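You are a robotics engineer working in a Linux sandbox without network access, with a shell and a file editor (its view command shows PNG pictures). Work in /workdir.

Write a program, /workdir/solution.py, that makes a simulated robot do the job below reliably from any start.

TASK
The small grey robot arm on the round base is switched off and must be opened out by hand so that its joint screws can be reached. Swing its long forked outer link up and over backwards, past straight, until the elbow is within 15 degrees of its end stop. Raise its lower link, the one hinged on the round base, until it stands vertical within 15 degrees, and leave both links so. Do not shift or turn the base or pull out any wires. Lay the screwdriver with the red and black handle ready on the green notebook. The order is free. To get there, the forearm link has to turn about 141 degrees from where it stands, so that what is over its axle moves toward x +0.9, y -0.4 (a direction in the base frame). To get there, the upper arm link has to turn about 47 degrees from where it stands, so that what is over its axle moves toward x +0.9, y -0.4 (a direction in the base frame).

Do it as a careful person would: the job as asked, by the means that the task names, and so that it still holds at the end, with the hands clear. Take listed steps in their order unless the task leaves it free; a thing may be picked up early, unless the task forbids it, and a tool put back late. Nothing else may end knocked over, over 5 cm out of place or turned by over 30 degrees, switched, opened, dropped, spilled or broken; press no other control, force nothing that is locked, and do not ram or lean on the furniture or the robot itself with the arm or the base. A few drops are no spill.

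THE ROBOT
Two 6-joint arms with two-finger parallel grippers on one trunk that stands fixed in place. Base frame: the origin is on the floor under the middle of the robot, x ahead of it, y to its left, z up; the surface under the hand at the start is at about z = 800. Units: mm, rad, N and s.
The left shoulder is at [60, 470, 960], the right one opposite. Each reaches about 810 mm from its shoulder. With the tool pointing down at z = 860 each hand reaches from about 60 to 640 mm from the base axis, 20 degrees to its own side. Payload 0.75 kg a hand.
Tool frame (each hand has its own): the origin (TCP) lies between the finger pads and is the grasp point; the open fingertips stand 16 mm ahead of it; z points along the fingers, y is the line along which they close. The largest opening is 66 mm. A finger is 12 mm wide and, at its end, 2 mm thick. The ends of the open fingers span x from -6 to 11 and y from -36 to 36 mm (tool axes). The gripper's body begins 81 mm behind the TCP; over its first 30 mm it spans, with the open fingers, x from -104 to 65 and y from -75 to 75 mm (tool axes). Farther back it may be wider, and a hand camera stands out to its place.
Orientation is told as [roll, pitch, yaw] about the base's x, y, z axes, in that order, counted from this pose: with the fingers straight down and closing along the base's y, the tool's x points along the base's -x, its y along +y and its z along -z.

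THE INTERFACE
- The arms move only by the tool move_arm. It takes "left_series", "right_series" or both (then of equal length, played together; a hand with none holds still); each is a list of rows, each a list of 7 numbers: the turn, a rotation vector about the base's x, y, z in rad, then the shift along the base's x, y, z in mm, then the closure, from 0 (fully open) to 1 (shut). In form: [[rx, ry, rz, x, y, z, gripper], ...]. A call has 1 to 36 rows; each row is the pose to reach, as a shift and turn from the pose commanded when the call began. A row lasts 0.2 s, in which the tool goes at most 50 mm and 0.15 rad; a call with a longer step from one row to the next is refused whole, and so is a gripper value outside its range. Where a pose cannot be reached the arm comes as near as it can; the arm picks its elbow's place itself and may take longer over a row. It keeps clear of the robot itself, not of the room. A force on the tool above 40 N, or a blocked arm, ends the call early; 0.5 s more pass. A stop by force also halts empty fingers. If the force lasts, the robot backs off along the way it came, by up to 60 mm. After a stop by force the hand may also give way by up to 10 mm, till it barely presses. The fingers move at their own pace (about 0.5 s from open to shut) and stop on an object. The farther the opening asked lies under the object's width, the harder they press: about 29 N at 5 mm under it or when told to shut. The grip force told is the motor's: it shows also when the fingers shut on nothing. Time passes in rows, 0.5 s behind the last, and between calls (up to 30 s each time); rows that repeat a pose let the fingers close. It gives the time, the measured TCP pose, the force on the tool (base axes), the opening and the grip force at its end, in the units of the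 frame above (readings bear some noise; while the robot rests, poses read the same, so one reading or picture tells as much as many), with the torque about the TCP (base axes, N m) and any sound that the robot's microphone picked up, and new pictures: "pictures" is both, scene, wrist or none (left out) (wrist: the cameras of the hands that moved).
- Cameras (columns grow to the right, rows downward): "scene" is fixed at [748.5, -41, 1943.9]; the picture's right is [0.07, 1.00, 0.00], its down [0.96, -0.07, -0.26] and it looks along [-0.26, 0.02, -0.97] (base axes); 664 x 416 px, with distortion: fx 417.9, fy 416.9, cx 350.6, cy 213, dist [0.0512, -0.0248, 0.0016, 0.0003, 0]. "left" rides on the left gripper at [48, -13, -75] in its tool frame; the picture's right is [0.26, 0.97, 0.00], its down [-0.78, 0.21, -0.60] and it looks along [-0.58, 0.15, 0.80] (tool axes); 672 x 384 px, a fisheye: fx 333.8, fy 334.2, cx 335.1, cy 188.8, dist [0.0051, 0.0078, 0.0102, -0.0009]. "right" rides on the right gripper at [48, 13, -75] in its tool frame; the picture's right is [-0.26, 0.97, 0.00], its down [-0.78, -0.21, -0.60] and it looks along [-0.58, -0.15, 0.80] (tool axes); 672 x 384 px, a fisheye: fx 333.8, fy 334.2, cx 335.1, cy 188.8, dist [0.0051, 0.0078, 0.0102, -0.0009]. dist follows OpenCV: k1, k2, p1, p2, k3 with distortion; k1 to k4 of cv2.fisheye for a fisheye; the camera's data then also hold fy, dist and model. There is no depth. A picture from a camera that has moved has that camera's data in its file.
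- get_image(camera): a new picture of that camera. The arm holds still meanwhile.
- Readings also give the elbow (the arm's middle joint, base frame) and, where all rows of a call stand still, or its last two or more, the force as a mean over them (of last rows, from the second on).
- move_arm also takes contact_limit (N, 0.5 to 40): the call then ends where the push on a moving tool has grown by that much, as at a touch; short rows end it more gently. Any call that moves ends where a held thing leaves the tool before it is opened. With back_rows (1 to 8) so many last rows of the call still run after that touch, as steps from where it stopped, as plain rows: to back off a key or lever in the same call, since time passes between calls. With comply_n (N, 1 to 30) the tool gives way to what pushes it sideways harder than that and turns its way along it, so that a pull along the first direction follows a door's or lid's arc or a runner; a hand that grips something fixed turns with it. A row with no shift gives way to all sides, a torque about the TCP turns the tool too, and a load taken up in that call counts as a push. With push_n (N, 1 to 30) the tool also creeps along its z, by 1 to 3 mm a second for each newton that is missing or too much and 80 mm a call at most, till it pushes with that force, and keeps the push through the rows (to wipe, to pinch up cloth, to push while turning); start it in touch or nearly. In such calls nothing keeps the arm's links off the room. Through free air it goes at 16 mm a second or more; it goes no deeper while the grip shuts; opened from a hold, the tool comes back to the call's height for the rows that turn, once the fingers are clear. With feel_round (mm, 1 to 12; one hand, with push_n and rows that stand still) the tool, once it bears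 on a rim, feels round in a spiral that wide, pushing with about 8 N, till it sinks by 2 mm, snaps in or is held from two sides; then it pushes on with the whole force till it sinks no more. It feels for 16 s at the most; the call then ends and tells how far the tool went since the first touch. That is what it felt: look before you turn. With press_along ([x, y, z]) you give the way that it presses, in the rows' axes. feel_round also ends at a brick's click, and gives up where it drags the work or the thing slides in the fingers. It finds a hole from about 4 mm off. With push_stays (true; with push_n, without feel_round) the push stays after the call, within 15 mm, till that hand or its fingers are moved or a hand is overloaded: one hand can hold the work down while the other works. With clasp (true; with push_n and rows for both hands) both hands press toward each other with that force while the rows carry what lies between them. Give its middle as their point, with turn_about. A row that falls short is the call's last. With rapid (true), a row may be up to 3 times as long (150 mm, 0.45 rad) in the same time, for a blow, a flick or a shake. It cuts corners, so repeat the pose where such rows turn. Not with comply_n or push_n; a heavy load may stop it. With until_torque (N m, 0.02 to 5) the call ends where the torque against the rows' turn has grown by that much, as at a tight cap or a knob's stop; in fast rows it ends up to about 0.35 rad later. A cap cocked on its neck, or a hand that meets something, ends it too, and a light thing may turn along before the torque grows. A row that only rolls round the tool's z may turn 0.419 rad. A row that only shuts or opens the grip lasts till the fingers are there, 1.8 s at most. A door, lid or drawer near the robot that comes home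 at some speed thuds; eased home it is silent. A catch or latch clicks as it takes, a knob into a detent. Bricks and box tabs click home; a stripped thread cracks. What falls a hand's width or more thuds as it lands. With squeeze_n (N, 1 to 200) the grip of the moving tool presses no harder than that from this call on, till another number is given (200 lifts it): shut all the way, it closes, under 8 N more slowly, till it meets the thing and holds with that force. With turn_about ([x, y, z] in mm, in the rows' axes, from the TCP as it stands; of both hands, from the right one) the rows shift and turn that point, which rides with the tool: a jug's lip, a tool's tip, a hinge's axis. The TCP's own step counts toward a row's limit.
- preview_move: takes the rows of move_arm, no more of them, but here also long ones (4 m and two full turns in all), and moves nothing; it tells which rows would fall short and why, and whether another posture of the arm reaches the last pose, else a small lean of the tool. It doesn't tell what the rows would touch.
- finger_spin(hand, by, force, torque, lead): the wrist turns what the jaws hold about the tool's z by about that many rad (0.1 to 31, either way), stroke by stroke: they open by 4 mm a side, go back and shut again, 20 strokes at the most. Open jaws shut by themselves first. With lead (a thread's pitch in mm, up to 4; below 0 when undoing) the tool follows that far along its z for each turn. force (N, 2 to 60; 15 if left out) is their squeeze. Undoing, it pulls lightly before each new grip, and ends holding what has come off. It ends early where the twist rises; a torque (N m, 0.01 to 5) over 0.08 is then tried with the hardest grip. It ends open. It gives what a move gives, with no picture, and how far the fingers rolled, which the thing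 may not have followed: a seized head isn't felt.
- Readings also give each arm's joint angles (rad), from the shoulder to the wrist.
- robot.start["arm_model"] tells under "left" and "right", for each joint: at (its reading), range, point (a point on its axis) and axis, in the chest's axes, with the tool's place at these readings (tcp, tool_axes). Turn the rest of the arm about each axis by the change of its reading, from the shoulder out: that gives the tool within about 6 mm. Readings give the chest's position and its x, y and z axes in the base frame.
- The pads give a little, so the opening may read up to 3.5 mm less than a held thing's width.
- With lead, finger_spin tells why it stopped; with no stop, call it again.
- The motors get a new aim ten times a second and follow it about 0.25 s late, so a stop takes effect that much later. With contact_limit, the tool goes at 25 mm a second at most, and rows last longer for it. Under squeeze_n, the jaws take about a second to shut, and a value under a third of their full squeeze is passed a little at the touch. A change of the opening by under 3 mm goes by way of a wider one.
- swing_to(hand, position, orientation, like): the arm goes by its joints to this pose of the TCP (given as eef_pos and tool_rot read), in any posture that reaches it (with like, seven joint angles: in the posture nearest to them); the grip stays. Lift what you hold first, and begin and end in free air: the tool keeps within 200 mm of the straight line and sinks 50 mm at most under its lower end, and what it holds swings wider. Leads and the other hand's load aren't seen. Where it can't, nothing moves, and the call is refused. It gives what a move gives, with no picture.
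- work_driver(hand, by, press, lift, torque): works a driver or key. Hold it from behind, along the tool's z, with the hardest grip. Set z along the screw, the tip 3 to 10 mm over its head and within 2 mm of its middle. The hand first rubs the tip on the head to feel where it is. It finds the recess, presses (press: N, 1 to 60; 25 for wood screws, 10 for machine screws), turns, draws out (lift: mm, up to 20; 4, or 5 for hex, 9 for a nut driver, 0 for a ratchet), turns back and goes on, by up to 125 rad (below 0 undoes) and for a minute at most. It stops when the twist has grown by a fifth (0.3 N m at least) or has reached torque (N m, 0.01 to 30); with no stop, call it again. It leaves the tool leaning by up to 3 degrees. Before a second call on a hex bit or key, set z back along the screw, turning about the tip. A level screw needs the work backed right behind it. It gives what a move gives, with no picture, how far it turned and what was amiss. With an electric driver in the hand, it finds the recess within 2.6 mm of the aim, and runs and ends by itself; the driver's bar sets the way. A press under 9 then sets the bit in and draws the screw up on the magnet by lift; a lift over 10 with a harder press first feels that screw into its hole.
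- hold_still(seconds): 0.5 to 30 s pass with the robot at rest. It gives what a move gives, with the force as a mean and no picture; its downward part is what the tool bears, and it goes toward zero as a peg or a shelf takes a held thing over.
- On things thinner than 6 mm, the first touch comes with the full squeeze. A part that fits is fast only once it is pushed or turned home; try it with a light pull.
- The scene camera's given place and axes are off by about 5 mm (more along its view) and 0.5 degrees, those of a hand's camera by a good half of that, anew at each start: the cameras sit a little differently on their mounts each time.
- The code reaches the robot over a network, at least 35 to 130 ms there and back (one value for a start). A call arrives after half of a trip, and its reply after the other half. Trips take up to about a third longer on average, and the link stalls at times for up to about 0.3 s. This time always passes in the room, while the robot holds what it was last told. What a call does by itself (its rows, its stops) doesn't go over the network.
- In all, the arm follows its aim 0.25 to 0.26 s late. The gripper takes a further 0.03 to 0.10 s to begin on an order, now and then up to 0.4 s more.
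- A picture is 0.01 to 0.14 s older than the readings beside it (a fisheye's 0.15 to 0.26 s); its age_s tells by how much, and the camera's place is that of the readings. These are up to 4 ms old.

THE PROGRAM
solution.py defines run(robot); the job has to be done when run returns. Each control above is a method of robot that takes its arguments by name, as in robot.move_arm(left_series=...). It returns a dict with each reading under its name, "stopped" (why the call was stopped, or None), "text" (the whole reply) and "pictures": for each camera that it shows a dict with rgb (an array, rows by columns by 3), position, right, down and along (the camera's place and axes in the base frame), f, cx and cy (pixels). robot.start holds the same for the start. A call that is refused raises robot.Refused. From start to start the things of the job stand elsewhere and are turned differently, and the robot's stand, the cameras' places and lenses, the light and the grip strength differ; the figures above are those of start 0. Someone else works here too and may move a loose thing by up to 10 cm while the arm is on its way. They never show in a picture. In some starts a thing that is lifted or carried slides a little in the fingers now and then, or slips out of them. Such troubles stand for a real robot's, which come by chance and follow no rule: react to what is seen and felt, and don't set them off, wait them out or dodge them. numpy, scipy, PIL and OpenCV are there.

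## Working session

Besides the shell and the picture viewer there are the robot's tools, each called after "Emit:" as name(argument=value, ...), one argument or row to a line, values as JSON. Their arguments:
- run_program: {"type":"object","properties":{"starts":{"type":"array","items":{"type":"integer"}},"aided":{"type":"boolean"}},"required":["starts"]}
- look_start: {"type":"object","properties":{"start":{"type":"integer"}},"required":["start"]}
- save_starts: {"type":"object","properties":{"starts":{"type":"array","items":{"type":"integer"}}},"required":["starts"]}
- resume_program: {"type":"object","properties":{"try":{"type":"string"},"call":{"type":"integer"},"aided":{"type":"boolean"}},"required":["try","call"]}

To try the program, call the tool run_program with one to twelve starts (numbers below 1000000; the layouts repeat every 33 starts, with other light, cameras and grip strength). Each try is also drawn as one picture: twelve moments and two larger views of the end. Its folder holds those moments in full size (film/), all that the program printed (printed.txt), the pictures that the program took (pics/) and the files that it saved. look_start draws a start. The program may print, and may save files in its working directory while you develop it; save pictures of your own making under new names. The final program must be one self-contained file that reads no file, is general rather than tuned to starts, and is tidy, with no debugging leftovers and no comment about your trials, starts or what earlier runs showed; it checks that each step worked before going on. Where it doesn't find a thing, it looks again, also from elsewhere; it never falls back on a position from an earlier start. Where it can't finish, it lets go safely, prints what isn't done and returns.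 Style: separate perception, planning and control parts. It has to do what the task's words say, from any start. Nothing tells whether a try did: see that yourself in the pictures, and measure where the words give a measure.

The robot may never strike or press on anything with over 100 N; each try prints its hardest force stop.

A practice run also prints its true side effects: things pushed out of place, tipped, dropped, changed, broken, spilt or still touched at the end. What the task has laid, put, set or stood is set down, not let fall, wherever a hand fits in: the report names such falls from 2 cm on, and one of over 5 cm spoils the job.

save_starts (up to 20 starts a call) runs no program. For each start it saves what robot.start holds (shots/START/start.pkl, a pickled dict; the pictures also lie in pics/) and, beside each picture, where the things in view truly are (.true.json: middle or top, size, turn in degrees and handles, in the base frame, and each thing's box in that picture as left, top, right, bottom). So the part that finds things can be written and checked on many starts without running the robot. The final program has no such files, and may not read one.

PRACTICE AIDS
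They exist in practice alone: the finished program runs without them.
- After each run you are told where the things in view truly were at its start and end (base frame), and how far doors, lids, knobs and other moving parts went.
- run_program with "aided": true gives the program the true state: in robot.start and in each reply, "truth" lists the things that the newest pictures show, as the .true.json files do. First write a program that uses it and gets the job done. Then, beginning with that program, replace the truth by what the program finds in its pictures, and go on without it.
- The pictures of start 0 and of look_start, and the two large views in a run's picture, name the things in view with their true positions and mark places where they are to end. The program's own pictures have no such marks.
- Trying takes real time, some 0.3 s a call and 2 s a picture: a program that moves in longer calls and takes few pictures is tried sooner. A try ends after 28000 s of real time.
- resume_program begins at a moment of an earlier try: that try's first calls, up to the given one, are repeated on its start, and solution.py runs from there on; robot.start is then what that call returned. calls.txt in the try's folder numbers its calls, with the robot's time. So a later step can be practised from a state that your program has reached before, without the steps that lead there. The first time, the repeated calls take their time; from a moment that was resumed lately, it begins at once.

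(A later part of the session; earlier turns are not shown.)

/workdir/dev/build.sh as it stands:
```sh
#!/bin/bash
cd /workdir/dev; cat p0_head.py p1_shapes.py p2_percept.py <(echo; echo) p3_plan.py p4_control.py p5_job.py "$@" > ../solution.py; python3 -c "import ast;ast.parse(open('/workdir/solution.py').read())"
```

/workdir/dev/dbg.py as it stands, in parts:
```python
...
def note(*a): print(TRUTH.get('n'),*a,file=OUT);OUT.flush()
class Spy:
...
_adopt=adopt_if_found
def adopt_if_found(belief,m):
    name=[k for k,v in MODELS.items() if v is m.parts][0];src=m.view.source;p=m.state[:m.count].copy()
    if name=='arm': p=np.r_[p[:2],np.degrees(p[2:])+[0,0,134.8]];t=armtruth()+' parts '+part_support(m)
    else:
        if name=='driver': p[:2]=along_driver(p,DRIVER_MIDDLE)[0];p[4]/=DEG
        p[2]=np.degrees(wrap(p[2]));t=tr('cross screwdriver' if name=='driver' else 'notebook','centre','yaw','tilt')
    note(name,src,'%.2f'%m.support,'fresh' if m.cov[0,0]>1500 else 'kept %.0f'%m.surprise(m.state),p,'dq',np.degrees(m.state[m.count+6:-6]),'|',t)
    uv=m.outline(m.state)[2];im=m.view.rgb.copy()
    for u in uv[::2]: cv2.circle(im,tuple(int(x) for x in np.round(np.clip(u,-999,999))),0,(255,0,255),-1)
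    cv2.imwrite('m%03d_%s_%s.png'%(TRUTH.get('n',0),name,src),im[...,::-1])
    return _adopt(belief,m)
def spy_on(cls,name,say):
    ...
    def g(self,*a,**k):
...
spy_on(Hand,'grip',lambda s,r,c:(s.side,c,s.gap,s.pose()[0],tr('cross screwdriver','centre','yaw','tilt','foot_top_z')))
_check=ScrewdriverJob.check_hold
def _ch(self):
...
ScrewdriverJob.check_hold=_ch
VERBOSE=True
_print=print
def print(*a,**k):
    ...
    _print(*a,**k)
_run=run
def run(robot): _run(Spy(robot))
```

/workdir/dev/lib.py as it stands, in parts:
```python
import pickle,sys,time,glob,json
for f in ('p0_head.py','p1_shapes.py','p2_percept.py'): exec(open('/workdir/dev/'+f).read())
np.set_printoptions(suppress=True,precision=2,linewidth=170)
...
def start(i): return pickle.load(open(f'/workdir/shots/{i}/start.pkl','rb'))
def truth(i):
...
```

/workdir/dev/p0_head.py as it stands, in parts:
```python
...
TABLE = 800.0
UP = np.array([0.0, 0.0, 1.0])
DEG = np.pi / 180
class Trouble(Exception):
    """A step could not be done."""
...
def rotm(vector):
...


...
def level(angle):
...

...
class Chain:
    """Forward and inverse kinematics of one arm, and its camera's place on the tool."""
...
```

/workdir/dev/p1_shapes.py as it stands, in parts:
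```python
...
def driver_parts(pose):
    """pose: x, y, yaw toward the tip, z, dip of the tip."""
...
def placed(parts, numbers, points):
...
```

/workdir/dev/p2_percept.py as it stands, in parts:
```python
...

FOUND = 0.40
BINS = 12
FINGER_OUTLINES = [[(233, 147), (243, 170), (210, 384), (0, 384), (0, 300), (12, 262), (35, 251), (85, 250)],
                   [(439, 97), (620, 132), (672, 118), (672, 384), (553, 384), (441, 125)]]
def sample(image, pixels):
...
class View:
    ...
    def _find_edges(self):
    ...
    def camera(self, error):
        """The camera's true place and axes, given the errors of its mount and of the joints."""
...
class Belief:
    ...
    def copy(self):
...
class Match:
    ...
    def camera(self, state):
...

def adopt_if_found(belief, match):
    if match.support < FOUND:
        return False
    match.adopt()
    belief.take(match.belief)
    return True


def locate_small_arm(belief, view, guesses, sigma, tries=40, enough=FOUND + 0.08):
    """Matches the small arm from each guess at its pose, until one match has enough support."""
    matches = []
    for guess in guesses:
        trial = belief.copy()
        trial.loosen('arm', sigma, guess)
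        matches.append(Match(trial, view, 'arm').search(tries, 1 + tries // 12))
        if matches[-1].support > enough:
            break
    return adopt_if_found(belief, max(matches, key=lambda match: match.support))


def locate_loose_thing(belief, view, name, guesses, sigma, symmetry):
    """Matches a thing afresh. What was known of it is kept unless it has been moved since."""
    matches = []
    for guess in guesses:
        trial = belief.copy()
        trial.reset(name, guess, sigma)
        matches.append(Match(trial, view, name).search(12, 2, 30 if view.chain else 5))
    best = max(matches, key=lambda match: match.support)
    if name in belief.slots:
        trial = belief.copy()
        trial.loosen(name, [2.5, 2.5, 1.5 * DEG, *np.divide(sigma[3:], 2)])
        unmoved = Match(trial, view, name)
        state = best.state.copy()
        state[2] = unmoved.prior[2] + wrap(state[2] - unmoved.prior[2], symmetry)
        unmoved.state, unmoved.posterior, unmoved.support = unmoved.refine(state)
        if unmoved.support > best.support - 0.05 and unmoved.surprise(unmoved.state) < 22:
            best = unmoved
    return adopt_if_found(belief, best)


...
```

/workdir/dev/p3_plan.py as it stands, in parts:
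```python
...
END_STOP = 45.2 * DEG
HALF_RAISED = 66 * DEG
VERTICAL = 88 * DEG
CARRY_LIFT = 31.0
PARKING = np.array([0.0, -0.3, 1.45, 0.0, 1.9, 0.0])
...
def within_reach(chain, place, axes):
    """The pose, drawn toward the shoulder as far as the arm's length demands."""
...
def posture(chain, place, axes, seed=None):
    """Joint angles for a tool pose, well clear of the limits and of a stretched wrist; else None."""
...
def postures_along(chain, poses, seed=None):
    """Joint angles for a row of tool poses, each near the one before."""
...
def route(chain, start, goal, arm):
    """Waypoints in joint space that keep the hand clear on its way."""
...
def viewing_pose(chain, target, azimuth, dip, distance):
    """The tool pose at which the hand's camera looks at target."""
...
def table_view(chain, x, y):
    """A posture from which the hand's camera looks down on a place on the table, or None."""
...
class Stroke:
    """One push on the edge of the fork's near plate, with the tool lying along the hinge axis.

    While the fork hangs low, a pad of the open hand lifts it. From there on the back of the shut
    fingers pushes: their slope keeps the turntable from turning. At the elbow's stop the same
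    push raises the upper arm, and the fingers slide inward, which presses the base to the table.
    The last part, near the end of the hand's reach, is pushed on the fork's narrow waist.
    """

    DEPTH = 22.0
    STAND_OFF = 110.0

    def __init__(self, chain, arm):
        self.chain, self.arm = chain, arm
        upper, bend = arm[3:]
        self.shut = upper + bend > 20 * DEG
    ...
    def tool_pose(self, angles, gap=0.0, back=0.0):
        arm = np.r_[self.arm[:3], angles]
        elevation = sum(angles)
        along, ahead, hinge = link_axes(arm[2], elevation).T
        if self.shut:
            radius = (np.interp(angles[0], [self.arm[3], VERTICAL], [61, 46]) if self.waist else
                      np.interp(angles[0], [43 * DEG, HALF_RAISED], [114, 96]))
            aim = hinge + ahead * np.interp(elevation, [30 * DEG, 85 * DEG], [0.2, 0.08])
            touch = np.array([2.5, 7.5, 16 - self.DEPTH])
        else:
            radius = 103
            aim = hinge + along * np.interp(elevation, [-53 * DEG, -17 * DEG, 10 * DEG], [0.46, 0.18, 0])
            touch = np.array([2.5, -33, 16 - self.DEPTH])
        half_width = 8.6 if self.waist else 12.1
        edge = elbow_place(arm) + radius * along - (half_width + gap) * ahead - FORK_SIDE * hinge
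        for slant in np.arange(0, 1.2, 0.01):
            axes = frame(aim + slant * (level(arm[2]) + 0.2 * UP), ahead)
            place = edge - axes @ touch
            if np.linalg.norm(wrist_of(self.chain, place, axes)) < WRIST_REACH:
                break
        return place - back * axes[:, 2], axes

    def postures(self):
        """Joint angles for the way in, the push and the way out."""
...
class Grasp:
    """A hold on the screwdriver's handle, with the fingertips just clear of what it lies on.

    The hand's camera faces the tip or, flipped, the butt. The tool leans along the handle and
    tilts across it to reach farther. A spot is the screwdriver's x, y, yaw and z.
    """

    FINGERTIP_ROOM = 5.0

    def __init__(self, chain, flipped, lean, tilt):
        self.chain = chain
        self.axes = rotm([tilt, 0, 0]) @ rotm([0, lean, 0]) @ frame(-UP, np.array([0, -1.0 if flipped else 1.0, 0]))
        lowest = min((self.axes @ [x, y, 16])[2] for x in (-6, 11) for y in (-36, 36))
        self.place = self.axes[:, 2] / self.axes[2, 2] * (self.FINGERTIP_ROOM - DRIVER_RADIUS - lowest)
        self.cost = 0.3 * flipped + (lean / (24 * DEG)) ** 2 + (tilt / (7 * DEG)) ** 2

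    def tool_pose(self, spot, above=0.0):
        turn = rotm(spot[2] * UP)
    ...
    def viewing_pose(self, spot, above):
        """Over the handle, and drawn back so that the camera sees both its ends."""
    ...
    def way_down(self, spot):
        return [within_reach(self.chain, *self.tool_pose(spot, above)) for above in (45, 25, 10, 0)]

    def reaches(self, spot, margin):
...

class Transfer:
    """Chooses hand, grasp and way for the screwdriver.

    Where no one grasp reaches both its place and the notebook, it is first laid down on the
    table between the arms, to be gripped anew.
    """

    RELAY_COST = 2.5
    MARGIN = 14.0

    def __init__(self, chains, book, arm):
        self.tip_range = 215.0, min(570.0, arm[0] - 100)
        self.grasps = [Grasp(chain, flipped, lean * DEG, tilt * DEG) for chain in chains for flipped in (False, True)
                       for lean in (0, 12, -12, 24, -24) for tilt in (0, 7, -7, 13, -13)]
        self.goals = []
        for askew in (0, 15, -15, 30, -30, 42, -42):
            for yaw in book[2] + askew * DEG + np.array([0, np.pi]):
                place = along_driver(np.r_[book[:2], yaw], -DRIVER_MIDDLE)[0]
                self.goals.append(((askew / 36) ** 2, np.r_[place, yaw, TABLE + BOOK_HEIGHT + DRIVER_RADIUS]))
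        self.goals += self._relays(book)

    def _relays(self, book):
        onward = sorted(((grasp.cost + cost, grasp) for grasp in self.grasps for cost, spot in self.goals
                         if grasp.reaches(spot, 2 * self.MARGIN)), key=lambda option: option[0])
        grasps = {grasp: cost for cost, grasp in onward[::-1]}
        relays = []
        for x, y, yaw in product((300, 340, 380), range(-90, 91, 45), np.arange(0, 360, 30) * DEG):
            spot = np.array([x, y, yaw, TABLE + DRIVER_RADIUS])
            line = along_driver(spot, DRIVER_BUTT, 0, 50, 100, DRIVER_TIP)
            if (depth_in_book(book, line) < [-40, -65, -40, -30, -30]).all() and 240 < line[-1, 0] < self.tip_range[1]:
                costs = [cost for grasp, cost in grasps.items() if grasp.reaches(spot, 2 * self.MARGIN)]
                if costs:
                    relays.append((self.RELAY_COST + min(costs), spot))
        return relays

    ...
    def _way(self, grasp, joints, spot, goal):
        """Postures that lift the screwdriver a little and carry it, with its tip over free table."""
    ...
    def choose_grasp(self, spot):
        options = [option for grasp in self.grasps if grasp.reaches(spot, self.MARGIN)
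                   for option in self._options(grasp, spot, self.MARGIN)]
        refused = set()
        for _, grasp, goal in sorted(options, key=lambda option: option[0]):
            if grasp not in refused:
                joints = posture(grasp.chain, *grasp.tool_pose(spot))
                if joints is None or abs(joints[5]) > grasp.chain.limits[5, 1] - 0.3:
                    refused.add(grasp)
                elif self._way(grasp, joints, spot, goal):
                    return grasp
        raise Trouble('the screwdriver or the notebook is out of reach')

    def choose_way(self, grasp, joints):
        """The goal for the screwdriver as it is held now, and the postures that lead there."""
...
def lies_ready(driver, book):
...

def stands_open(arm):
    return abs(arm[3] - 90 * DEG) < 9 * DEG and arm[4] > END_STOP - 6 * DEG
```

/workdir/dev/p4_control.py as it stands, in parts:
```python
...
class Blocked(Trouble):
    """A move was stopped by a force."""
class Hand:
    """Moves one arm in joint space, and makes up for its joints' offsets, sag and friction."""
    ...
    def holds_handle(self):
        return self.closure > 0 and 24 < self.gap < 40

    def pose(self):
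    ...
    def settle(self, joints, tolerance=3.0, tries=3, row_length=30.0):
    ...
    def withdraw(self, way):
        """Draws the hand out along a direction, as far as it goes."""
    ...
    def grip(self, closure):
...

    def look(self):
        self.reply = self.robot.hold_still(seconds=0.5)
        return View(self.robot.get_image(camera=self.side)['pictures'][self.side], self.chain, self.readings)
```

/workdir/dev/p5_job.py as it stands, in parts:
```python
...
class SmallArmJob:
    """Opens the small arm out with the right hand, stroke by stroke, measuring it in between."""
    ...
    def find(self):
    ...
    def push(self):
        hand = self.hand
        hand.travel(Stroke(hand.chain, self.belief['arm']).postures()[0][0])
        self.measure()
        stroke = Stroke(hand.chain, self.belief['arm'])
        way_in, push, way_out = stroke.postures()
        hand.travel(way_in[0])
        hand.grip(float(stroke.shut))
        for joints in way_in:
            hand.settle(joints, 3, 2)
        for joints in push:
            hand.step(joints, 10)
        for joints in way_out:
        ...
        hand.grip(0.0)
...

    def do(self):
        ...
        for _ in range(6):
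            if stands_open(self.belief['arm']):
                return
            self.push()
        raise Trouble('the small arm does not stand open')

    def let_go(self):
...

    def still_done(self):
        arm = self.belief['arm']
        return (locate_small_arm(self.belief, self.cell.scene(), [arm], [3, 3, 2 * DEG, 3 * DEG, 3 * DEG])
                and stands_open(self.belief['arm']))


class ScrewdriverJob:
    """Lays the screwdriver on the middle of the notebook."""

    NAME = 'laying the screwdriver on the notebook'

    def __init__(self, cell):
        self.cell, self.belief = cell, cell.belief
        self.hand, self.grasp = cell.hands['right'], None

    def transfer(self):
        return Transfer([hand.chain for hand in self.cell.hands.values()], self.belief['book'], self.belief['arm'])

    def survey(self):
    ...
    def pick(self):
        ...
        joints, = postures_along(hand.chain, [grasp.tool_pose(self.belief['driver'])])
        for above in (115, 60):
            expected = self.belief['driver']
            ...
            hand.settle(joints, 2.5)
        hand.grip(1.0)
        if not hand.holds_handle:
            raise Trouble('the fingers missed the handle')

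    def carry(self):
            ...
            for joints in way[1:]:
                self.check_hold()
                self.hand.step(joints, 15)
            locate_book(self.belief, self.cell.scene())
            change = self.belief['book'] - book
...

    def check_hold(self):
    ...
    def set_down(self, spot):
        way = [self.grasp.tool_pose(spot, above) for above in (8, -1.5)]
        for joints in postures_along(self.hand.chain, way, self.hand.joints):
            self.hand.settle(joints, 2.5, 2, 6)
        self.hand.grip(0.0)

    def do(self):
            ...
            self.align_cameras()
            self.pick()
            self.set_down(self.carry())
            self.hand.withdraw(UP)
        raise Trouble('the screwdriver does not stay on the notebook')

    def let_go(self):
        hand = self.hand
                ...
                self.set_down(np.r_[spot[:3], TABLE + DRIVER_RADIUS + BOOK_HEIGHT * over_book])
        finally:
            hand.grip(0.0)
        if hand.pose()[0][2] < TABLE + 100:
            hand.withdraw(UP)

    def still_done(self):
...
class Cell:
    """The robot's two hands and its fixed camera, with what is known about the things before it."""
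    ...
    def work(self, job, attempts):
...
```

View /workdir/pics/v.png

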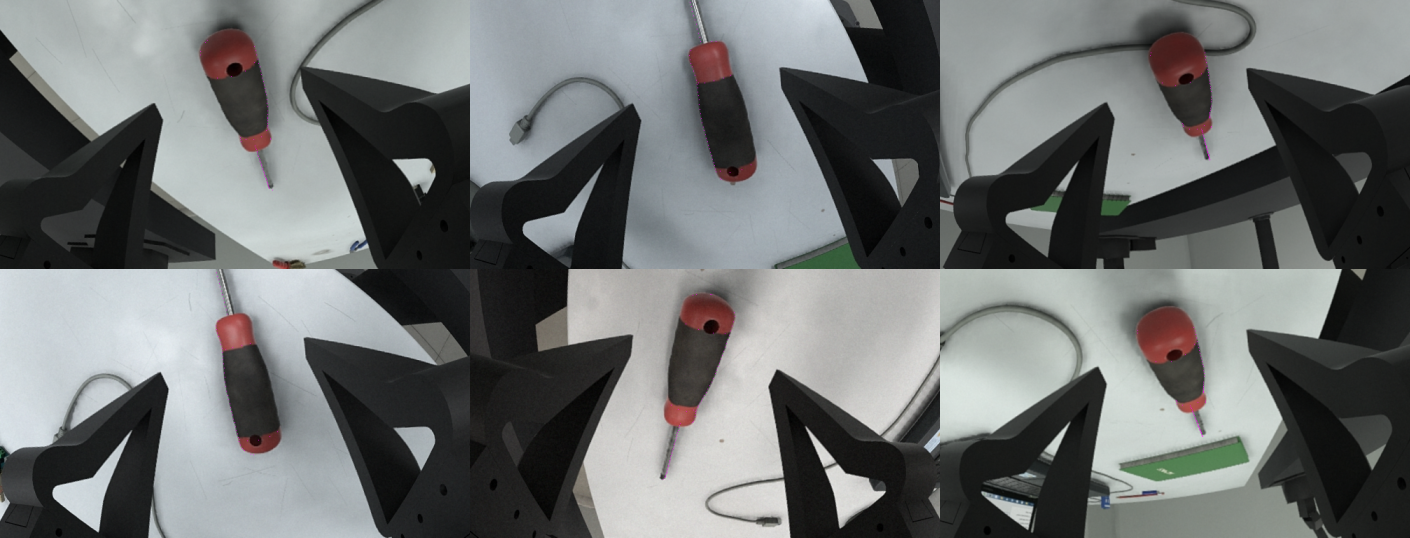

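```bash
cd /workdir/dev; python3 - <<'E'
def sub(f,*pairs):
    s=open(f).read()
    for a,b in pairs:
        assert s.count(a)==1,(f,a,s.count(a))
        s=s.replace(a,b)
    open(f,'w').write(s)
sub('p2_percept.py',
("FOUND = 0.40\n","FOUND = 0.40\nFOUND_BY_COLOUR = 0.33\n"),
("def adopt_if_found(belief, match):\n    if match.support < FOUND:","def adopt_if_found(belief, match, needed):\n    if match.support < needed:"),
("max(matches, key=lambda match: match.support))\n","max(matches, key=lambda match: match.support), FOUND)\n"),
("    return adopt_if_found(belief, best)","    return adopt_if_found(belief, best, FOUND_BY_COLOUR)"))
open('p2_percept.py','a').write('''

def handle_in_place(belief, view):
    """Whether the handle's red collar, and the black grip behind it, show where they are believed to be."""
    tops = np.array([(x, 0, 12) for x in range(31, 44, 3)] + [(x, 0, 15) for x in range(-25, 16, 5)], float)
    place, axes = view.camera(belief[view.source])
    pixels = view.pixels((placed(driver_parts(belief['driver']), [0] * len(tops), tops) - place) @ axes)[None]
    red, green, blue = sample(view.rgb, pixels)[0].T.astype(float)
    is_red = (red - np.maximum(green, blue)) / (red + green + blue + 40) > 0.1
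    wrong = (is_red != (tops[:, 0] > 25)) & (sample(view.free, pixels)[0] > 0.99)
    return wrong.sum() <= 3
''')
sub('p3_plan.py',
('''    The last part, near the end of the hand's reach, is pushed on the fork's narrow waist.
''','''    The last part, near the end of the hand's reach, is pushed on the fork's narrow waist, behind
    the turntable's axis; there the fingers also draw back a little, to leave the turntable still.
'''),
('''        if self.shut:
            radius = (np.interp(angles[0], [self.arm[3], VERTICAL], [61, 46]) if self.waist else
                      np.interp(angles[0], [43 * DEG, HALF_RAISED], [114, 96]))
''','''        if self.waist:
            radius, depth = (np.interp(angles[0], [self.arm[3], VERTICAL], ends) for ends in ([60, 48], [24, 19]))
            aim = hinge + 0.15 * ahead
            touch = np.array([2.5, 7.5 + 0.27 * (depth - self.DEPTH), 16 - depth])
        elif self.shut:
            radius = np.interp(angles[0], [43 * DEG, HALF_RAISED], [114, 96])
'''),
('''    def __init__(self, chain, flipped, lean, tilt):''','''    LOOK_HEIGHTS = 115.0, 60.0

    def __init__(self, chain, flipped, lean, tilt):'''),
("    FINGERTIP_ROOM = 5.0\n\n","    FINGERTIP_ROOM = 5.0\n"),
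('''        return [within_reach(self.chain, *self.tool_pose(spot, above)) for above in (45, 25, 10, 0)]
''','''        return [within_reach(self.chain, *self.tool_pose(spot, above)) for above in (45, 25, 10)] + [self.tool_pose(spot)]

    def posture_at(self, spot):
        """Joint angles at the grip, if the hand can also look from above and has room to turn; else None."""
        joints = posture(self.chain, *self.tool_pose(spot))
        if joints is None or abs(joints[5]) > self.chain.limits[5, 1] - 0.3:
            return None
        views = [posture(self.chain, *self.viewing_pose(spot, above), joints) for above in self.LOOK_HEIGHTS]
        return joints if all(view is not None for view in views) else None
'''),
('''class Transfer:''','''def grasps_of(chain):
    return [Grasp(chain, flipped, lean * DEG, tilt * DEG)
            for flipped, lean, tilt in product((False, True), (0, 12, -12, 24, -24), (0, 7, -7, 13, -13))]


class Transfer:'''),
('''    def __init__(self, chains, book, arm):
        self.tip_range = 215.0, min(570.0, arm[0] - 100)
        self.grasps = [Grasp(chain, flipped, lean * DEG, tilt * DEG) for chain in chains for flipped in (False, True)
                       for lean in (0, 12, -12, 24, -24) for tilt in (0, 7, -7, 13, -13)]
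        self.goals = []
''','''    def __init__(self, grasps, book, arm):
        self.grasps, self.goals = grasps, []
        self.tip_range = 215.0, min(570.0, arm[0] - 100)
'''),
('''        refused = set()
        for _, grasp, goal in sorted(options, key=lambda option: option[0]):
            if grasp not in refused:
                joints = posture(grasp.chain, *grasp.tool_pose(spot))
                if joints is None or abs(joints[5]) > grasp.chain.limits[5, 1] - 0.3:
                    refused.add(grasp)
                elif self._way(grasp, joints, spot, goal):
                    return grasp
''','''        postures = {}
        for _, grasp, goal in sorted(options, key=lambda option: option[0]):
            if grasp not in postures:
                postures[grasp] = grasp.posture_at(spot)
            if postures[grasp] is not None and self._way(grasp, postures[grasp], spot, goal):
                return grasp
'''),
('''def stands_open(arm):
    return abs(arm[3] - 90 * DEG) < 9 * DEG and arm[4] > END_STOP - 6 * DEG
''','''def needs_push(arm):
    return arm[3] < VERTICAL - 7 * DEG or arm[4] < END_STOP - 6 * DEG


def stands_open(arm):
    return abs(arm[3] - 90 * DEG) < 12 * DEG and arm[4] > END_STOP - 12 * DEG
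'''),
("CARRY_LIFT = 31.0","CARRY_LIFT = 30.0"))
sub('p4_control.py',
('''    def look(self):
        self.reply = self.robot.hold_still(seconds=0.5)
''','''    def rest(self):
        self.reply = self.robot.hold_still(seconds=0.5)

    def look(self):
        self.rest()
'''))
sub('p5_job.py',
('''            if stands_open(self.belief['arm']):
                return
            self.push()
        raise Trouble('the small arm does not stand open')
''','''            if needs_push(self.belief['arm']):
                self.push()
        if not stands_open(self.belief['arm']):
            raise Trouble('the small arm does not stand open')
'''),
('''        self.hand, self.grasp = cell.hands['right'], None
''','''        self.grasps = [grasp for hand in cell.hands.values() for grasp in grasps_of(hand.chain)]
        self.hand, self.grasp = cell.hands['right'], None
'''),
("Transfer([hand.chain for hand in self.cell.hands.values()], self.belief['book']","Transfer(self.grasps, self.belief['book']"),
("        for above in (115, 60):","        for above in grasp.LOOK_HEIGHTS:"),
('''        hand.grip(1.0)
        if not hand.holds_handle:
            raise Trouble('the fingers missed the handle')
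''','''        if not handle_in_place(self.belief, hand.look()):
            raise Trouble('the handle is not between the fingers')
        hand.grip(1.0)
        if not hand.holds_handle:
            raise Trouble('the fingers missed the handle')
'''),
('''            self.hand.settle(joints, 2.5, 2, 6)
''','''            self.check_hold()
            self.hand.settle(joints, 2.5, 2, 6)
'''),
('''            self.pick()
            self.set_down''','''            try:
                self.pick()
            except Trouble:
                self.grasp.cost += 0.4
                raise
            self.set_down'''),
('''        hand = self.hand
        try:
''','''        hand = self.hand
        hand.rest()
        try:
'''),
('''
    def still_done(self):
        self.survey()
        return lies_ready(self.belief['driver'], self.belief['book'])
''',''))
sub('dbg.py',("def adopt_if_found(belief,m):","def adopt_if_found(belief,m,needed):"),("return _adopt(belief,m)","return _adopt(belief,m,needed)"),
("_check=Screw","""_hip=handle_in_place
def handle_in_place(b,v):
    r=_hip(b,v);out=[]
    for dx,dy in ((-40,0),(-20,0),(-12,0),(-6,0),(6,0),(12,0),(20,0),(40,0),(0,-16),(0,-8),(0,8),(0,16)):
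        c=b.copy();D=b['driver'];c.mean[c.slots['driver'][:2]]+=rotm(D[2]*UP)[:2,:2]@[dx,dy];out.append(int(_hip(c,v)))
    note('in_place',r,out);cv2.imwrite('g%03d.png'%TRUTH['n'],v.rgb[...,::-1]);return r
_check=Screw"""))
E
cat > ex11.py <<'E'

def _run(robot):
    cell=Cell(robot);a=SmallArmJob(cell);a.find();cell.work(ScrewdriverJob(cell),8)
E
cat > t15.py <<'E'
from lib import *
exec(open('p3_plan.py').read())
s=start(0);ch=[Chain(s,k) for k in ('right','left')];G=[g for c in ch for g in grasps_of(c)]
rng=np.random.default_rng(int(sys.argv[1]));TT=[truth(i) for i in range(33)];from collections import Counter;C=Counter()
for n in range(400):
    T=TT[n%33];sd=T['cross screwdriver'];nb=T['notebook']
    K=np.r_[nb['centre'][:2],(nb['yaw']+90)*DEG];yaw=sd['yaw']*DEG+rng.normal()*.1
    spot=np.r_[np.array(sd['centre'][:2])-46*level(yaw)[:2],yaw,815.5]
    m=level(rng.uniform(0,7))[:2]*rng.uniform(50,110)
    if n%2: K[:2]+=m
    else: spot[:2]+=m
    if K[0]<250 or spot[0]<230: continue
    s0=spot.copy()
    try:
        for k in range(4):
            Tr=Transfer(G,K,[762,-283,-.4,1.5,.8]);g=Tr.choose_grasp(spot);q=g.posture_at(spot)
            for h in g.LOOK_HEIGHTS:
                v=posture(g.chain,*g.viewing_pose(spot,h),q);route(g.chain,PARKING,v,[762,-283,-.4,1.55,.79])
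            tv=table_view(g.chain,*K[:2])
            if tv is not None: route(g.chain,PARKING,tv,[762,-283,-.4,1.55,.79]);route(g.chain,tv,posture(g.chain,*g.viewing_pose(spot,115),q),[762,-283,-.4,1.55,.79])
            elif g.chain.side=='left': C['noview']+=1
            postures_along(g.chain,g.way_down(spot),q);goal,way=Tr.choose_way(g,q);postures_along(g.chain,[g.tool_pose(goal,a) for a in (8,-1.5)],way[-1]);spot=goal
            C['tilt',round(abs(g.axes[1,2]),1)]+=1
            if goal[3]>820: break
        C[k]+=1
    except Trouble as e: C['fail']+=1;print(e,k,s0[:2].round(),round(s0[2]/DEG),K[:2].round(),round(K[2]/DEG))
print(C)
E
(python3 t15.py 0 > o1 2>&1 & python3 t15.py 1 > o2 2>&1; wait); cat o1 o2
```

```text
Counter({('tilt', np.float64(0.0)): 490, 0: 252, 1: 127, ('tilt', np.float64(0.1)): 14, ('tilt', np.float64(0.2)): 2})
the screwdriver or the notebook is out of reach 0 [494. -79.] -131 [383.  67.] 89
Counter({('tilt', np.float64(0.0)): 490, 0: 254, 1: 125, ('tilt', np.float64(0.1)): 12, ('tilt', np.float64(0.2)): 2, 'fail': 1})
```

```bash
cd /workdir/dev; sed -i 's/range(-90, 91, 45)/range(-180, 181, 45)/' p3_plan.py; (python3 t15.py 2 > o1 2>&1 & python3 t15.py 1 > o2 2>&1; wait); cat o1 o2; sed -i 's/^VERBOSE=True/VERBOSE=False/' dbg.py; ./build.sh dbg.py ex11.py
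```

```text
Counter({('tilt', np.float64(0.0)): 495, 0: 243, 1: 132, ('tilt', np.float64(0.1)): 12})
Counter({('tilt', np.float64(0.0)): 496, 0: 252, 1: 128, ('tilt', np.float64(0.1)): 12})
```

Emit:
run_program(
  starts=[118,119,122,131,129,117],
  aided=true,
)

```text
start 118: the program ran to its end; ended at 58 s after 44 calls; force stops 0; side effects: none; picture: runs/016_start118/film.png
truly, at the start (base frame, mm): forearm link middle [696.0, -251.0, 938.0], turned to 39.0 degrees (shut 0.0, open 180.0); upper arm link middle [742.0, -276.0, 903.0], turned to 42.8 degrees (shut 15.0, open 165.0); cross screwdriver middle [341.0, -177.0, 815.0], turned -155.0 degrees; notebook middle [339.0, 150.0, 806.0], turned -156.0 degrees; square usb plug middle [515.0, -282.0, 806.0], turned -90.0 degrees; hex key middle [530.0, -495.0, 802.0], turned -80.0 degrees; usb stick middle [552.0, 394.0, 804.0], turned -110.0 degrees
truly, at the end (base frame, mm): forearm link middle [696.0, -251.0, 938.0], turned to 39.0 degrees (shut 0.0, open 180.0); upper arm link middle [742.0, -276.0, 903.0], turned to 42.8 degrees (shut 15.0, open 165.0); cross screwdriver middle [345.0, 155.0, 828.0], turned 85.0 degrees; notebook middle [339.0, 150.0, 806.0], turned -155.0 degrees; hex key middle [530.0, -495.0, 802.0], turned -80.0 degrees; usb stick middle [552.0, 394.0, 804.0], turned -110.0 degrees
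truly, parts that move: forearm link turns from 0 (shut) to 180 (open) degrees: 39 at the start, 39 to 39 on the way, 39 at the end; upper arm link turns from 15 (shut) to 165 (open) degrees: 42.8 at the start, 42.8 to 42.8 on the way, 42.8 at the end; touchpad menu button slides from 0 (shut) to 1 (open) mm: -0 at the start, -0 to -0 on the way, -0 at the end; touchpad click button slides from 0 (shut) to 1 (open) mm: -0 at the start, -0 to -0 on the way, -0 at the end; touchpad slides from 0 (shut) to 0 (open) mm: -0 at the start, -0 to -0 on the way, -0 at the end; right arrow key slides from 0 (shut) to 2 (open) mm: -0 at the start, -0 to -0 on the way, -0 at the end; down arrow key slides from 0 (shut) to 2 (open) mm: -0 at the start, -0 to -0 on the way, -0 at the end; left arrow key slides from 0 (shut) to 2 (open) mm: -0 at the start, -0 to -0 on the way, -0 at the end

start 119: the program ran to its end; ended at 53 s after 44 calls; force stops 0; side effects: none; picture: runs/016_start119/film.png
truly, at the start (base frame, mm): forearm link middle [696.0, -251.0, 938.0], turned to 39.0 degrees (shut 0.0, open 180.0); upper arm link middle [742.0, -276.0, 903.0], turned to 42.8 degrees (shut 15.0, open 165.0); cross screwdriver middle [313.0, -35.0, 815.0], turned 130.0 degrees; notebook middle [315.0, 202.0, 806.0], turned -10.0 degrees; usb stick middle [552.0, 394.0, 804.0], turned -110.0 degrees
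truly, at the end (base frame, mm): forearm link middle [696.0, -251.0, 938.0], turned to 39.0 degrees (shut 0.0, open 180.0); upper arm link middle [742.0, -276.0, 903.0], turned to 42.8 degrees (shut 15.0, open 165.0); cross screwdriver middle [326.0, 203.0, 828.0], turned 79.0 degrees; notebook middle [315.0, 202.0, 806.0], turned -10.0 degrees; hex key middle [530.0, -495.0, 802.0], turned -80.0 degrees
truly, parts that move: forearm link turns from 0 (shut) to 180 (open) degrees: 39 at the start, 39 to 39 on the way, 39 at the end; upper arm link turns from 15 (shut) to 165 (open) degrees: 42.8 at the start, 42.8 to 42.8 on the way, 42.8 at the end; touchpad menu button slides from 0 (shut) to 1 (open) mm: -0 at the start, -0 to -0 on the way, -0 at the end; touchpad click button slides from 0 (shut) to 1 (open) mm: -0 at the start, -0 to -0 on the way, -0 at the end; touchpad slides from 0 (shut) to 0 (open) mm: -0 at the start, -0 to -0 on the way, -0 at the end; second alt key slides from 0 (shut) to 2 (open) mm: -0 at the start, -0 to -0 on the way, -0 at the end; menu key slides from 0 (shut) to 2 (open) mm: -0 at the start, -0 to -0 on the way, -0 at the end; second control key slides from 0 (shut) to 2 (open) mm: -0 at the start, -0 to -0 on the way, -0 at the end

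start 122: the program ran to its end; ended at 53 s after 43 calls; force stops 0; side effects: none; picture: runs/016_start122/film.png
truly, at the start (base frame, mm): forearm link middle [696.0, -251.0, 938.0], turned to 39.0 degrees (shut 0.0, open 180.0); upper arm link middle [742.0, -276.0, 903.0], turned to 42.8 degrees (shut 15.0, open 165.0); cross screwdriver middle [387.0, -170.0, 815.0], turned -135.0 degrees; notebook middle [383.0, 67.0, 806.0], turned -1.0 degrees; square usb plug middle [515.0, -282.0, 806.0], turned -90.0 degrees; usb stick middle [552.0, 394.0, 804.0], turned -110.0 degrees
truly, at the end (base frame, mm): forearm link middle [696.0, -251.0, 938.0], turned to 39.0 degrees (shut 0.0, open 180.0); upper arm link middle [742.0, -276.0, 903.0], turned to 42.8 degrees (shut 15.0, open 165.0); cross screwdriver middle [385.0, 50.0, 828.0], turned 91.0 degrees; notebook middle [383.0, 67.0, 806.0], turned -1.0 degrees; hex key middle [530.0, -495.0, 802.0], turned -80.0 degrees; usb stick middle [552.0, 394.0, 804.0], turned -110.0 degrees
truly, parts that move: forearm link turns from 0 (shut) to 180 (open) degrees: 39 at the start, 39 to 39 on the way, 39 at the end; upper arm link turns from 15 (shut) to 165 (open) degrees: 42.8 at the start, 42.8 to 42.8 on the way, 42.8 at the end; touchpad menu button slides from 0 (shut) to 1 (open) mm: -0 at the start, -0 to -0 on the way, -0 at the end; touchpad click button slides from 0 (shut) to 1 (open) mm: -0 at the start, -0 to -0 on the way, -0 at the end; touchpad slides from 0 (shut) to 0 (open) mm: -0 at the start, -0 to -0 on the way, -0 at the end; down arrow key slides from 0 (shut) to 2 (open) mm: -0 at the start, -0 to -0 on the way, -0 at the end; right arrow key slides from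 0 (shut) to 2 (open) mm: -0 at the start, -0 to -0 on the way, -0 at the end; left arrow key slides from 0 (shut) to 2 (open) mm: -0 at the start, -0 to -0 on the way, -0 at the end

start 131: the program ran to its end; ended at 57 s after 44 calls; force stops 0; side effects: none; picture: runs/016_start131/film.png
truly, at the start (base frame, mm): forearm link middle [696.0, -251.0, 938.0], turned to 39.0 degrees (shut 0.0, open 180.0); upper arm link middle [742.0, -276.0, 903.0], turned to 42.8 degrees (shut 15.0, open 165.0); cross screwdriver middle [354.0, -207.0, 815.0], turned -125.0 degrees; notebook middle [331.0, 42.0, 806.0], turned 56.0 degrees; square usb plug middle [515.0, -282.0, 806.0], turned -90.0 degrees; usb stick middle [552.0, 394.0, 804.0], turned -110.0 degrees
truly, at the end (base frame, mm): forearm link middle [696.0, -251.0, 938.0], turned to 39.0 degrees (shut 0.0, open 180.0); upper arm link middle [742.0, -276.0, 903.0], turned to 42.8 degrees (shut 15.0, open 165.0); cross screwdriver middle [339.0, 55.0, 828.0], turned 116.0 degrees; notebook middle [331.0, 42.0, 806.0], turned 56.0 degrees; hex key middle [530.0, -495.0, 802.0], turned -80.0 degrees; usb stick middle [552.0, 394.0, 804.0], turned -110.0 degrees
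truly, parts that move: forearm link turns from 0 (shut) to 180 (open) degrees: 39 at the start, 39 to 39 on the way, 39 at the end; upper arm link turns from 15 (shut) to 165 (open) degrees: 42.8 at the start, 42.8 to 42.8 on the way, 42.8 at the end; touchpad menu button slides from 0 (shut) to 1 (open) mm: -0 at the start, -0 to -0 on the way, -0 at the end; touchpad click button slides from 0 (shut) to 1 (open) mm: -0 at the start, -0 to -0 on the way, -0 at the end; board socket slides from 0 (shut) to 0 (open) mm: -0 at the start, -0 to -0 on the way, -0 at the end; reset button slides from 0 (shut) to 1 (open) mm: -0 at the start, -0 to -0 on the way, -0 at the end; right arrow key slides from 0 (shut) to 2 (open) mm: -0 at the start, -0 to -0 on the way, -0 at the end; down arrow key slides from 0 (shut) to 2 (open) mm: -0 at the start, -0 to -0 on the way, -0 at the end

start 129: the program ran to its end; ended at 103 s after 85 calls; force stops 0; side effects: none; picture: runs/016_start129/film.png
truly, at the start (base frame, mm): forearm link middle [696.0, -251.0, 938.0], turned to 39.0 degrees (shut 0.0, open 180.0); upper arm link middle [742.0, -276.0, 903.0], turned to 42.8 degrees (shut 15.0, open 165.0); cross screwdriver middle [321.0, -168.0, 815.0], turned -22.0 degrees; notebook middle [419.0, 167.0, 806.0], turned -2.0 degrees; square usb plug middle [515.0, -282.0, 806.0], turned -90.0 degrees; usb stick middle [552.0, 394.0, 804.0], turned -110.0 degrees
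truly, at the end (base frame, mm): forearm link middle [696.0, -251.0, 938.0], turned to 39.0 degrees (shut 0.0, open 180.0); upper arm link middle [742.0, -276.0, 903.0], turned to 42.8 degrees (shut 15.0, open 165.0); cross screwdriver middle [425.0, 165.0, 828.0], turned -94.0 degrees; notebook middle [419.0, 167.0, 806.0], turned -2.0 degrees; hex key middle [530.0, -495.0, 802.0], turned -80.0 degrees
truly, parts that move: forearm link turns from 0 (shut) to 180 (open) degrees: 39 at the start, 39 to 39 on the way, 39 at the end; upper arm link turns from 15 (shut) to 165 (open) degrees: 42.8 at the start, 42.8 to 42.8 on the way, 42.8 at the end; touchpad menu button slides from 0 (shut) to 1 (open) mm: -0 at the start, -0 to -0 on the way, -0 at the end; touchpad click button slides from 0 (shut) to 1 (open) mm: -0 at the start, -0 to -0 on the way, -0 at the end; touchpad slides from 0 (shut) to 0 (open) mm: -0 at the start, -0 to -0 on the way, -0 at the end; second alt key slides from 0 (shut) to 2 (open) mm: -0 at the start, -0 to -0 on the way, -0 at the end; space bar slides from 0 (shut) to 2 (open) mm: -0 at the start, -0 to -0 on the way, -0 at the end; menu key slides from 0 (shut) to 2 (open) mm: -0 at the start, -0 to -0 on the way, -0 at the end

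start 117: the program ran to its end; ended at 139 s after 113 calls; force stops 0; side effects: none; picture: runs/016_start117/film.png
truly, at the start (base frame, mm): forearm link middle [696.0, -251.0, 938.0], turned to 39.0 degrees (shut 0.0, open 180.0); upper arm link middle [742.0, -276.0, 903.0], turned to 42.8 degrees (shut 15.0, open 165.0); cross screwdriver middle [310.0, -188.0, 815.0], turned -173.0 degrees; notebook middle [321.0, 181.0, 806.0], turned 159.0 degrees; usb stick middle [552.0, 394.0, 804.0], turned -110.0 degrees
truly, at the end (base frame, mm): forearm link middle [696.0, -251.0, 938.0], turned to 39.0 degrees (shut 0.0, open 180.0); upper arm link middle [742.0, -276.0, 903.0], turned to 42.8 degrees (shut 15.0, open 165.0); cross screwdriver middle [341.0, 172.0, 828.0], turned -111.0 degrees; notebook middle [335.0, 176.0, 806.0], turned 158.0 degrees; hex key middle [530.0, -495.0, 802.0], turned -80.0 degrees
truly, parts that move: forearm link turns from 0 (shut) to 180 (open) degrees: 39 at the start, 39 to 39 on the way, 39 at the end; upper arm link turns from 15 (shut) to 165 (open) degrees: 42.8 at the start, 42.8 to 42.8 on the way, 42.8 at the end; touchpad menu button slides from 0 (shut) to 1 (open) mm: -0 at the start, -0 to -0 on the way, -0 at the end; touchpad click button slides from 0 (shut) to 1 (open) mm: -0 at the start, -0 to -0 on the way, -0 at the end; touchpad slides from 0 (shut) to 0 (open) mm: -0 at the start, -0 to -0 on the way, -0 at the end; right arrow key slides from 0 (shut) to 2 (open) mm: -0 at the start, -0 to -0 on the way, -0 at the end; down arrow key slides from 0 (shut) to 2 (open) mm: -0 at the start, -0 to -0 on the way, -0 at the end; left arrow key slides from 0 (shut) to 2 (open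) mm: -0 at the start, -0 to -0 on the way, -0 at the end
Trouble: the screwdriver is no longer in view
```

```bash
cd /workdir/runs; grep -h 'in_place\|choose_grasp\|Trouble\|!!' 016_*/out.txt | cut -c1-150
```

```text
3 choose_grasp ('right', [0.0, 0.0, -1.0], '', 0.0)
21 in_place True [0, 0, 1, 1, 0, 0, 0, 0, 0, 1, 1, 0]
56 choose_grasp ('left', [0.21, 0.0, -0.98], '', 0.2)
67 PRINT Trouble: the screwdriver is no longer in view
75 choose_grasp ('left', [0.0, 0.0, -1.0], '', 0.0)
91 in_place True [0, 0, 1, 1, 0, 0, 0, 0, 0, 1, 0, 0]
3 choose_grasp ('right', [0.41, 0.0, -0.91], 'flip', 1.3)
20 in_place True [0, 0, 1, 1, 1, 1, 1, 0, 0, 1, 1, 0]
3 choose_grasp ('left', [-0.41, 0.0, -0.91], 'flip', 1.3)
20 in_place True [0, 0, 1, 1, 1, 1, 1, 0, 0, 0, 1, 0]
3 choose_grasp ('right', [0.21, 0.0, -0.98], 'flip', 0.6)
20 in_place True [0, 0, 1, 1, 1, 1, 1, 0, 1, 1, 0, 0]
3 choose_grasp ('right', [0.0, 0.0, -1.0], '', 0.0)
21 in_place True [0, 0, 1, 1, 1, 0, 0, 0, 0, 1, 1, 0]
41 choose_grasp ('left', [0.0, 0.0, -1.0], '', 0.0)
62 in_place True [0, 0, 1, 1, 0, 0, 0, 0, 0, 1, 1, 0]
3 choose_grasp ('right', [0.0, 0.0, -1.0], 'flip', 0.3)
20 in_place True [0, 0, 0, 1, 1, 1, 1, 0, 0, 1, 1, 0]
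```

```bash
cd /workdir/runs; sed -n '/56 choose_grasp/,$p' 016_start117/out.txt | grep -v find_ | cut -c1-160; python3 - <<'E'
import glob,cv2,numpy as np
fs=sorted(glob.glob('016_start117/g*.png'))+sorted(glob.glob('016_start118/g*.png'))+sorted(glob.glob('016_start119/g*.png'))+sorted(glob.glob('016_start117/m*_driver_left.png'))[-2:]
ims=[cv2.resize(cv2.imread(f),None,fx=.7,fy=.7,interpolation=cv2.INTER_AREA) for f in fs]
cv2.imwrite('/workdir/pics/v.png',np.vstack([np.hstack(ims[:3]),np.hstack(ims[3:])]))
E
```

```text
56 choose_grasp ('left', [0.21, 0.0, -0.98], '', 0.2)
58 book scene 0.80 kept 0 [319.  181.7  69. ] dq [] | [321, 181, 806] 159.0 0
60 book left 0.55 kept 3 [325.7 179.1  68.8] dq [ 0.6 -0.4 -0.2 -2.1  1.4 -0.1] | [321, 181, 806] 159.0 0
64 driver left 0.66 kept 1 [342.4 -87.9 -86.8 815.5   1.8] dq [-0.  -0.4 -0.1 -2.   1.1 -0.9] | [339, -86, 815] -87.0 0
67 PRINT Trouble: the screwdriver is no longer in view
68 grip ('left', 0.0, 66.0, array([335.6,   4.8, 870.9]), '[293, -40, 815] -90.0 0 [800, 831]')
75 book scene 0.79 kept 0 [325.4 178.9  68.8] dq [] | [321, 181, 806] 159.0 0
75 driver scene 0.64 fresh [296.4 -41.1 -90.2 815.5   0.9] dq [] | [293, -40, 815] -90.0 0
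75 choose_grasp ('left', [0.0, 0.0, -1.0], '', 0.0)
77 book scene 0.78 kept 0 [324.8 179.2  68.7] dq [] | [321, 181, 806] 159.0 0
79 book left 0.52 kept 1 [327.7 179.5  68.6] dq [ 0.1 -0.4 -0.1 -2.2  1.1 -1.1] | [321, 181, 806] 159.0 0
82 driver left 0.67 kept 1 [296.4 -42.1 -90.5 815.3   1.9] dq [-0.  -0.5 -0.1 -2.2  1.  -1.2] | [293, -40, 815] -90.0 0
85 driver left 0.62 kept 1 [295.3 -41.6 -90.6 815.8   2.3] dq [-0.1 -0.4 -0.1 -2.1  1.  -1.3] | [293, -40, 815] -90.0 0
91 in_place True [0, 0, 1, 1, 0, 0, 0, 0, 0, 1, 0, 0]
92 grip ('left', 1.0, 31.3, array([296.4,   5.3, 819.3]), '[293, -40, 815] -92.0 4 [799, 832]')
92 choose_way (array([345., 222., 249., 828.]), 10)
103 book scene 0.60 kept 0 [326.  178.9  69. ] dq [] | [321, 181, 806] 159.0 0
107 grip ('left', 0.0, 65.1, array([343.9, 222.2, 832.8]), '[341, 172, 828] -112.0 0 [813, 844]')
113 book scene 0.77 fresh [340.8 174.2  67.2] dq [] | [335, 176, 806] 158.0 0
113 driver scene 0.43 fresh [ 350.2  171.  -109.7  828.5    0.9] dq [] | [341, 172, 828] -111.0 0
```

View /workdir/pics/v.png

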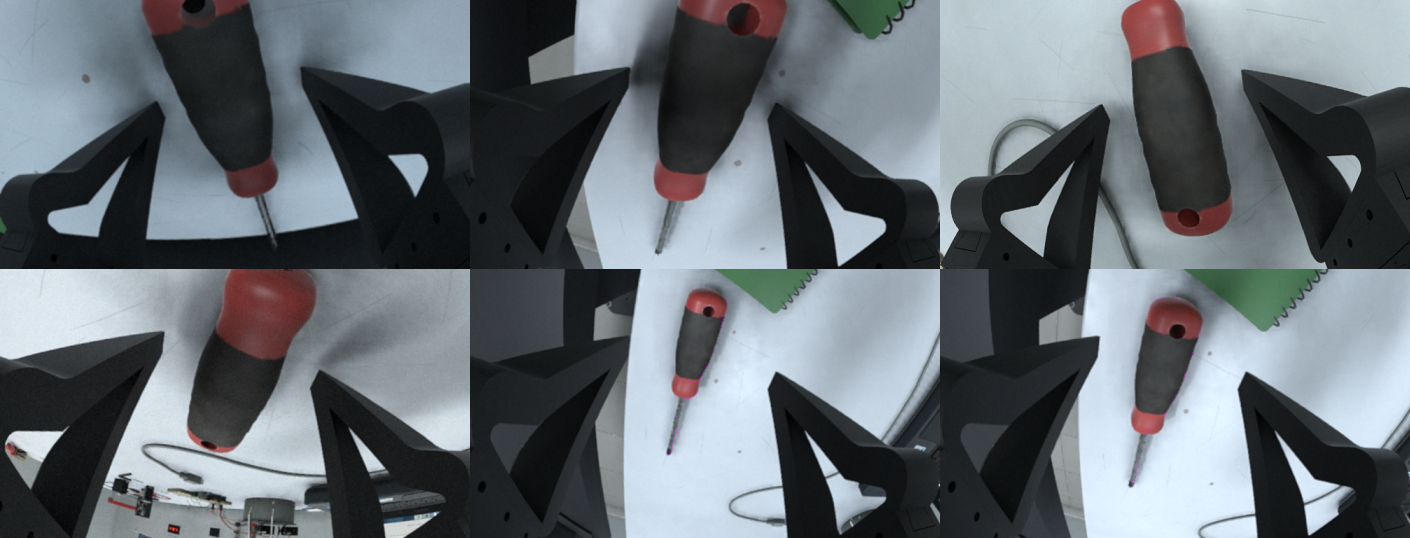

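```bash
cd /workdir/dev; cat > ed.py <<'E'
def sub(f,*pairs):
    s=open(f).read()
    for a,b in pairs:
        assert s.count(a)==1,(f,a,s.count(a))
        s=s.replace(a,b)
    open(f,'w').write(s)
E
python3 - <<'E'
from ed import sub
s=open('p2_percept.py').read();s=s[:s.index('def handle_in_place')]
s+='''def handle_in_place(belief, view):
    """Whether the handle's red collar, and the black grip behind it, show where they are believed to be."""
    place, axes = view.camera(belief[view.source])

    def colours(distances):
        points = np.array(list(product(distances, (-5, 0, 5), [8])), float)
        pixels = view.pixels((placed(driver_parts(belief['driver']), [0] * len(points), points) - place) @ axes)[None]
        return sample(view.rgb, pixels)[sample(view.free, pixels) > 0.99].astype(float)

    collar, grip = colours(range(27, 52, 4)), colours(range(-20, 11, 5))
    red = collar[collar[:, 0] - collar[:, 1:].max(1) > 0.1 * (collar.sum(1) + 40)]
    return len(red) > 0.2 * len(collar) and (grip[:, 0] < 0.75 * np.median(red[:, 0])).sum() > 0.6 * len(grip)
'''
open('p2_percept.py','w').write(s)
sub('p3_plan.py',("FINGERTIP_ROOM = 5.0","FINGERTIP_ROOM = 6.5"))
sub('p5_job.py',("for above in (8, -1.5)]","for above in (9, 0)]"),
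("""            self.hand.settle(joints, 2.5, 2, 6)
        self.hand.grip(0.0)
""","""            self.hand.settle(joints, 2, 3, 6)

    def release(self):
        \"\"\"The fingers open only just enough until they have risen, so that they drag nothing along.\"\"\"
        self.hand.grip(min(self.hand.closure, self.AJAR))
        if self.hand.pose()[0][2] < TABLE + 100:
            self.hand.withdraw(UP)
        self.hand.grip(0.0)
"""),
("""            self.set_down(self.carry())
            self.hand.withdraw(UP)
""","""            self.set_down(self.carry())
            self.release()
"""),
("""        finally:
            hand.grip(0.0)
        if hand.pose()[0][2] < TABLE + 100:
            hand.withdraw(UP)
""","""        finally:
            self.release()
"""),
("""    NAME = 'laying the screwdriver on the notebook'
""","""    NAME = 'laying the screwdriver on the notebook'
    AJAR = 0.27
"""))
sub('p4_control.py',("return self.closure > 0 and 24","return self.closure == 1 and 24"))
sub('dbg.py',("((-40,0),(-20,0),(-12,0),(-6,0),(6,0),(12,0),(20,0),(40,0),(0,-16),(0,-8),(0,8),(0,16))","((-85,0),(-40,0),(-20,0),(-10,0),(10,0),(20,0),(40,0),(85,0),(0,-20),(0,-8),(0,8),(0,20))"))
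E
cat > ex12.py <<'E'

# fault injection by start-dependent choice
_start_key=None
def _run(robot):
    mode=int(os.getcwd().split('start')[-1])%6
    note('MODE',mode)
    if mode==0:   # scene camera shows nothing for the first searches
        sc=Cell.scene;cnt=[0]
        def blank(self):
            v=sc(self);cnt[0]+=1
            if cnt[0] in (1,2): v.rgb=v.rgb*0+128;v._find_edges()
            return v
        Cell.scene=blank
    if mode in (1,2,3):   # a force stop in the middle of a stroke
        st=Hand.step;cnt=[0];at={1:14,2:42,3:74}[mode]
        def step(self,j,row_length=30.0):
            st(self,j,row_length)
            if row_length==10:
                cnt[0]+=1
                if cnt[0]==at:
                    self.command,self.sag=self.readings,np.zeros(6);raise Blocked('injected')
        Hand.step=step
    if mode==4:   # the notebook is believed elsewhere when the carry begins
        ca=ScrewdriverJob.carry;cnt=[0]
        def carry(self):
            cnt[0]+=1
            if cnt[0]==1: self.belief.mean[self.belief.slots['book'][:2]]+=[-35,-60]
            return ca(self)
        ScrewdriverJob.carry=carry
    if mode==5:   # a force stop while carrying, late on the way
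        st=Hand.step;cnt=[0]
        def step(self,j,row_length=30.0):
            st(self,j,row_length)
            if row_length==15:
                cnt[0]+=1
                if cnt[0]==9:
                    self.command,self.sag=self.readings,np.zeros(6);raise Blocked('injected')
        Hand.step=step
    _full(robot)
E
sed -i 's/^_run=run$/_run=_full=run/' dbg.py; ./build.sh dbg.py ex12.py
```

```text
(no output)
```

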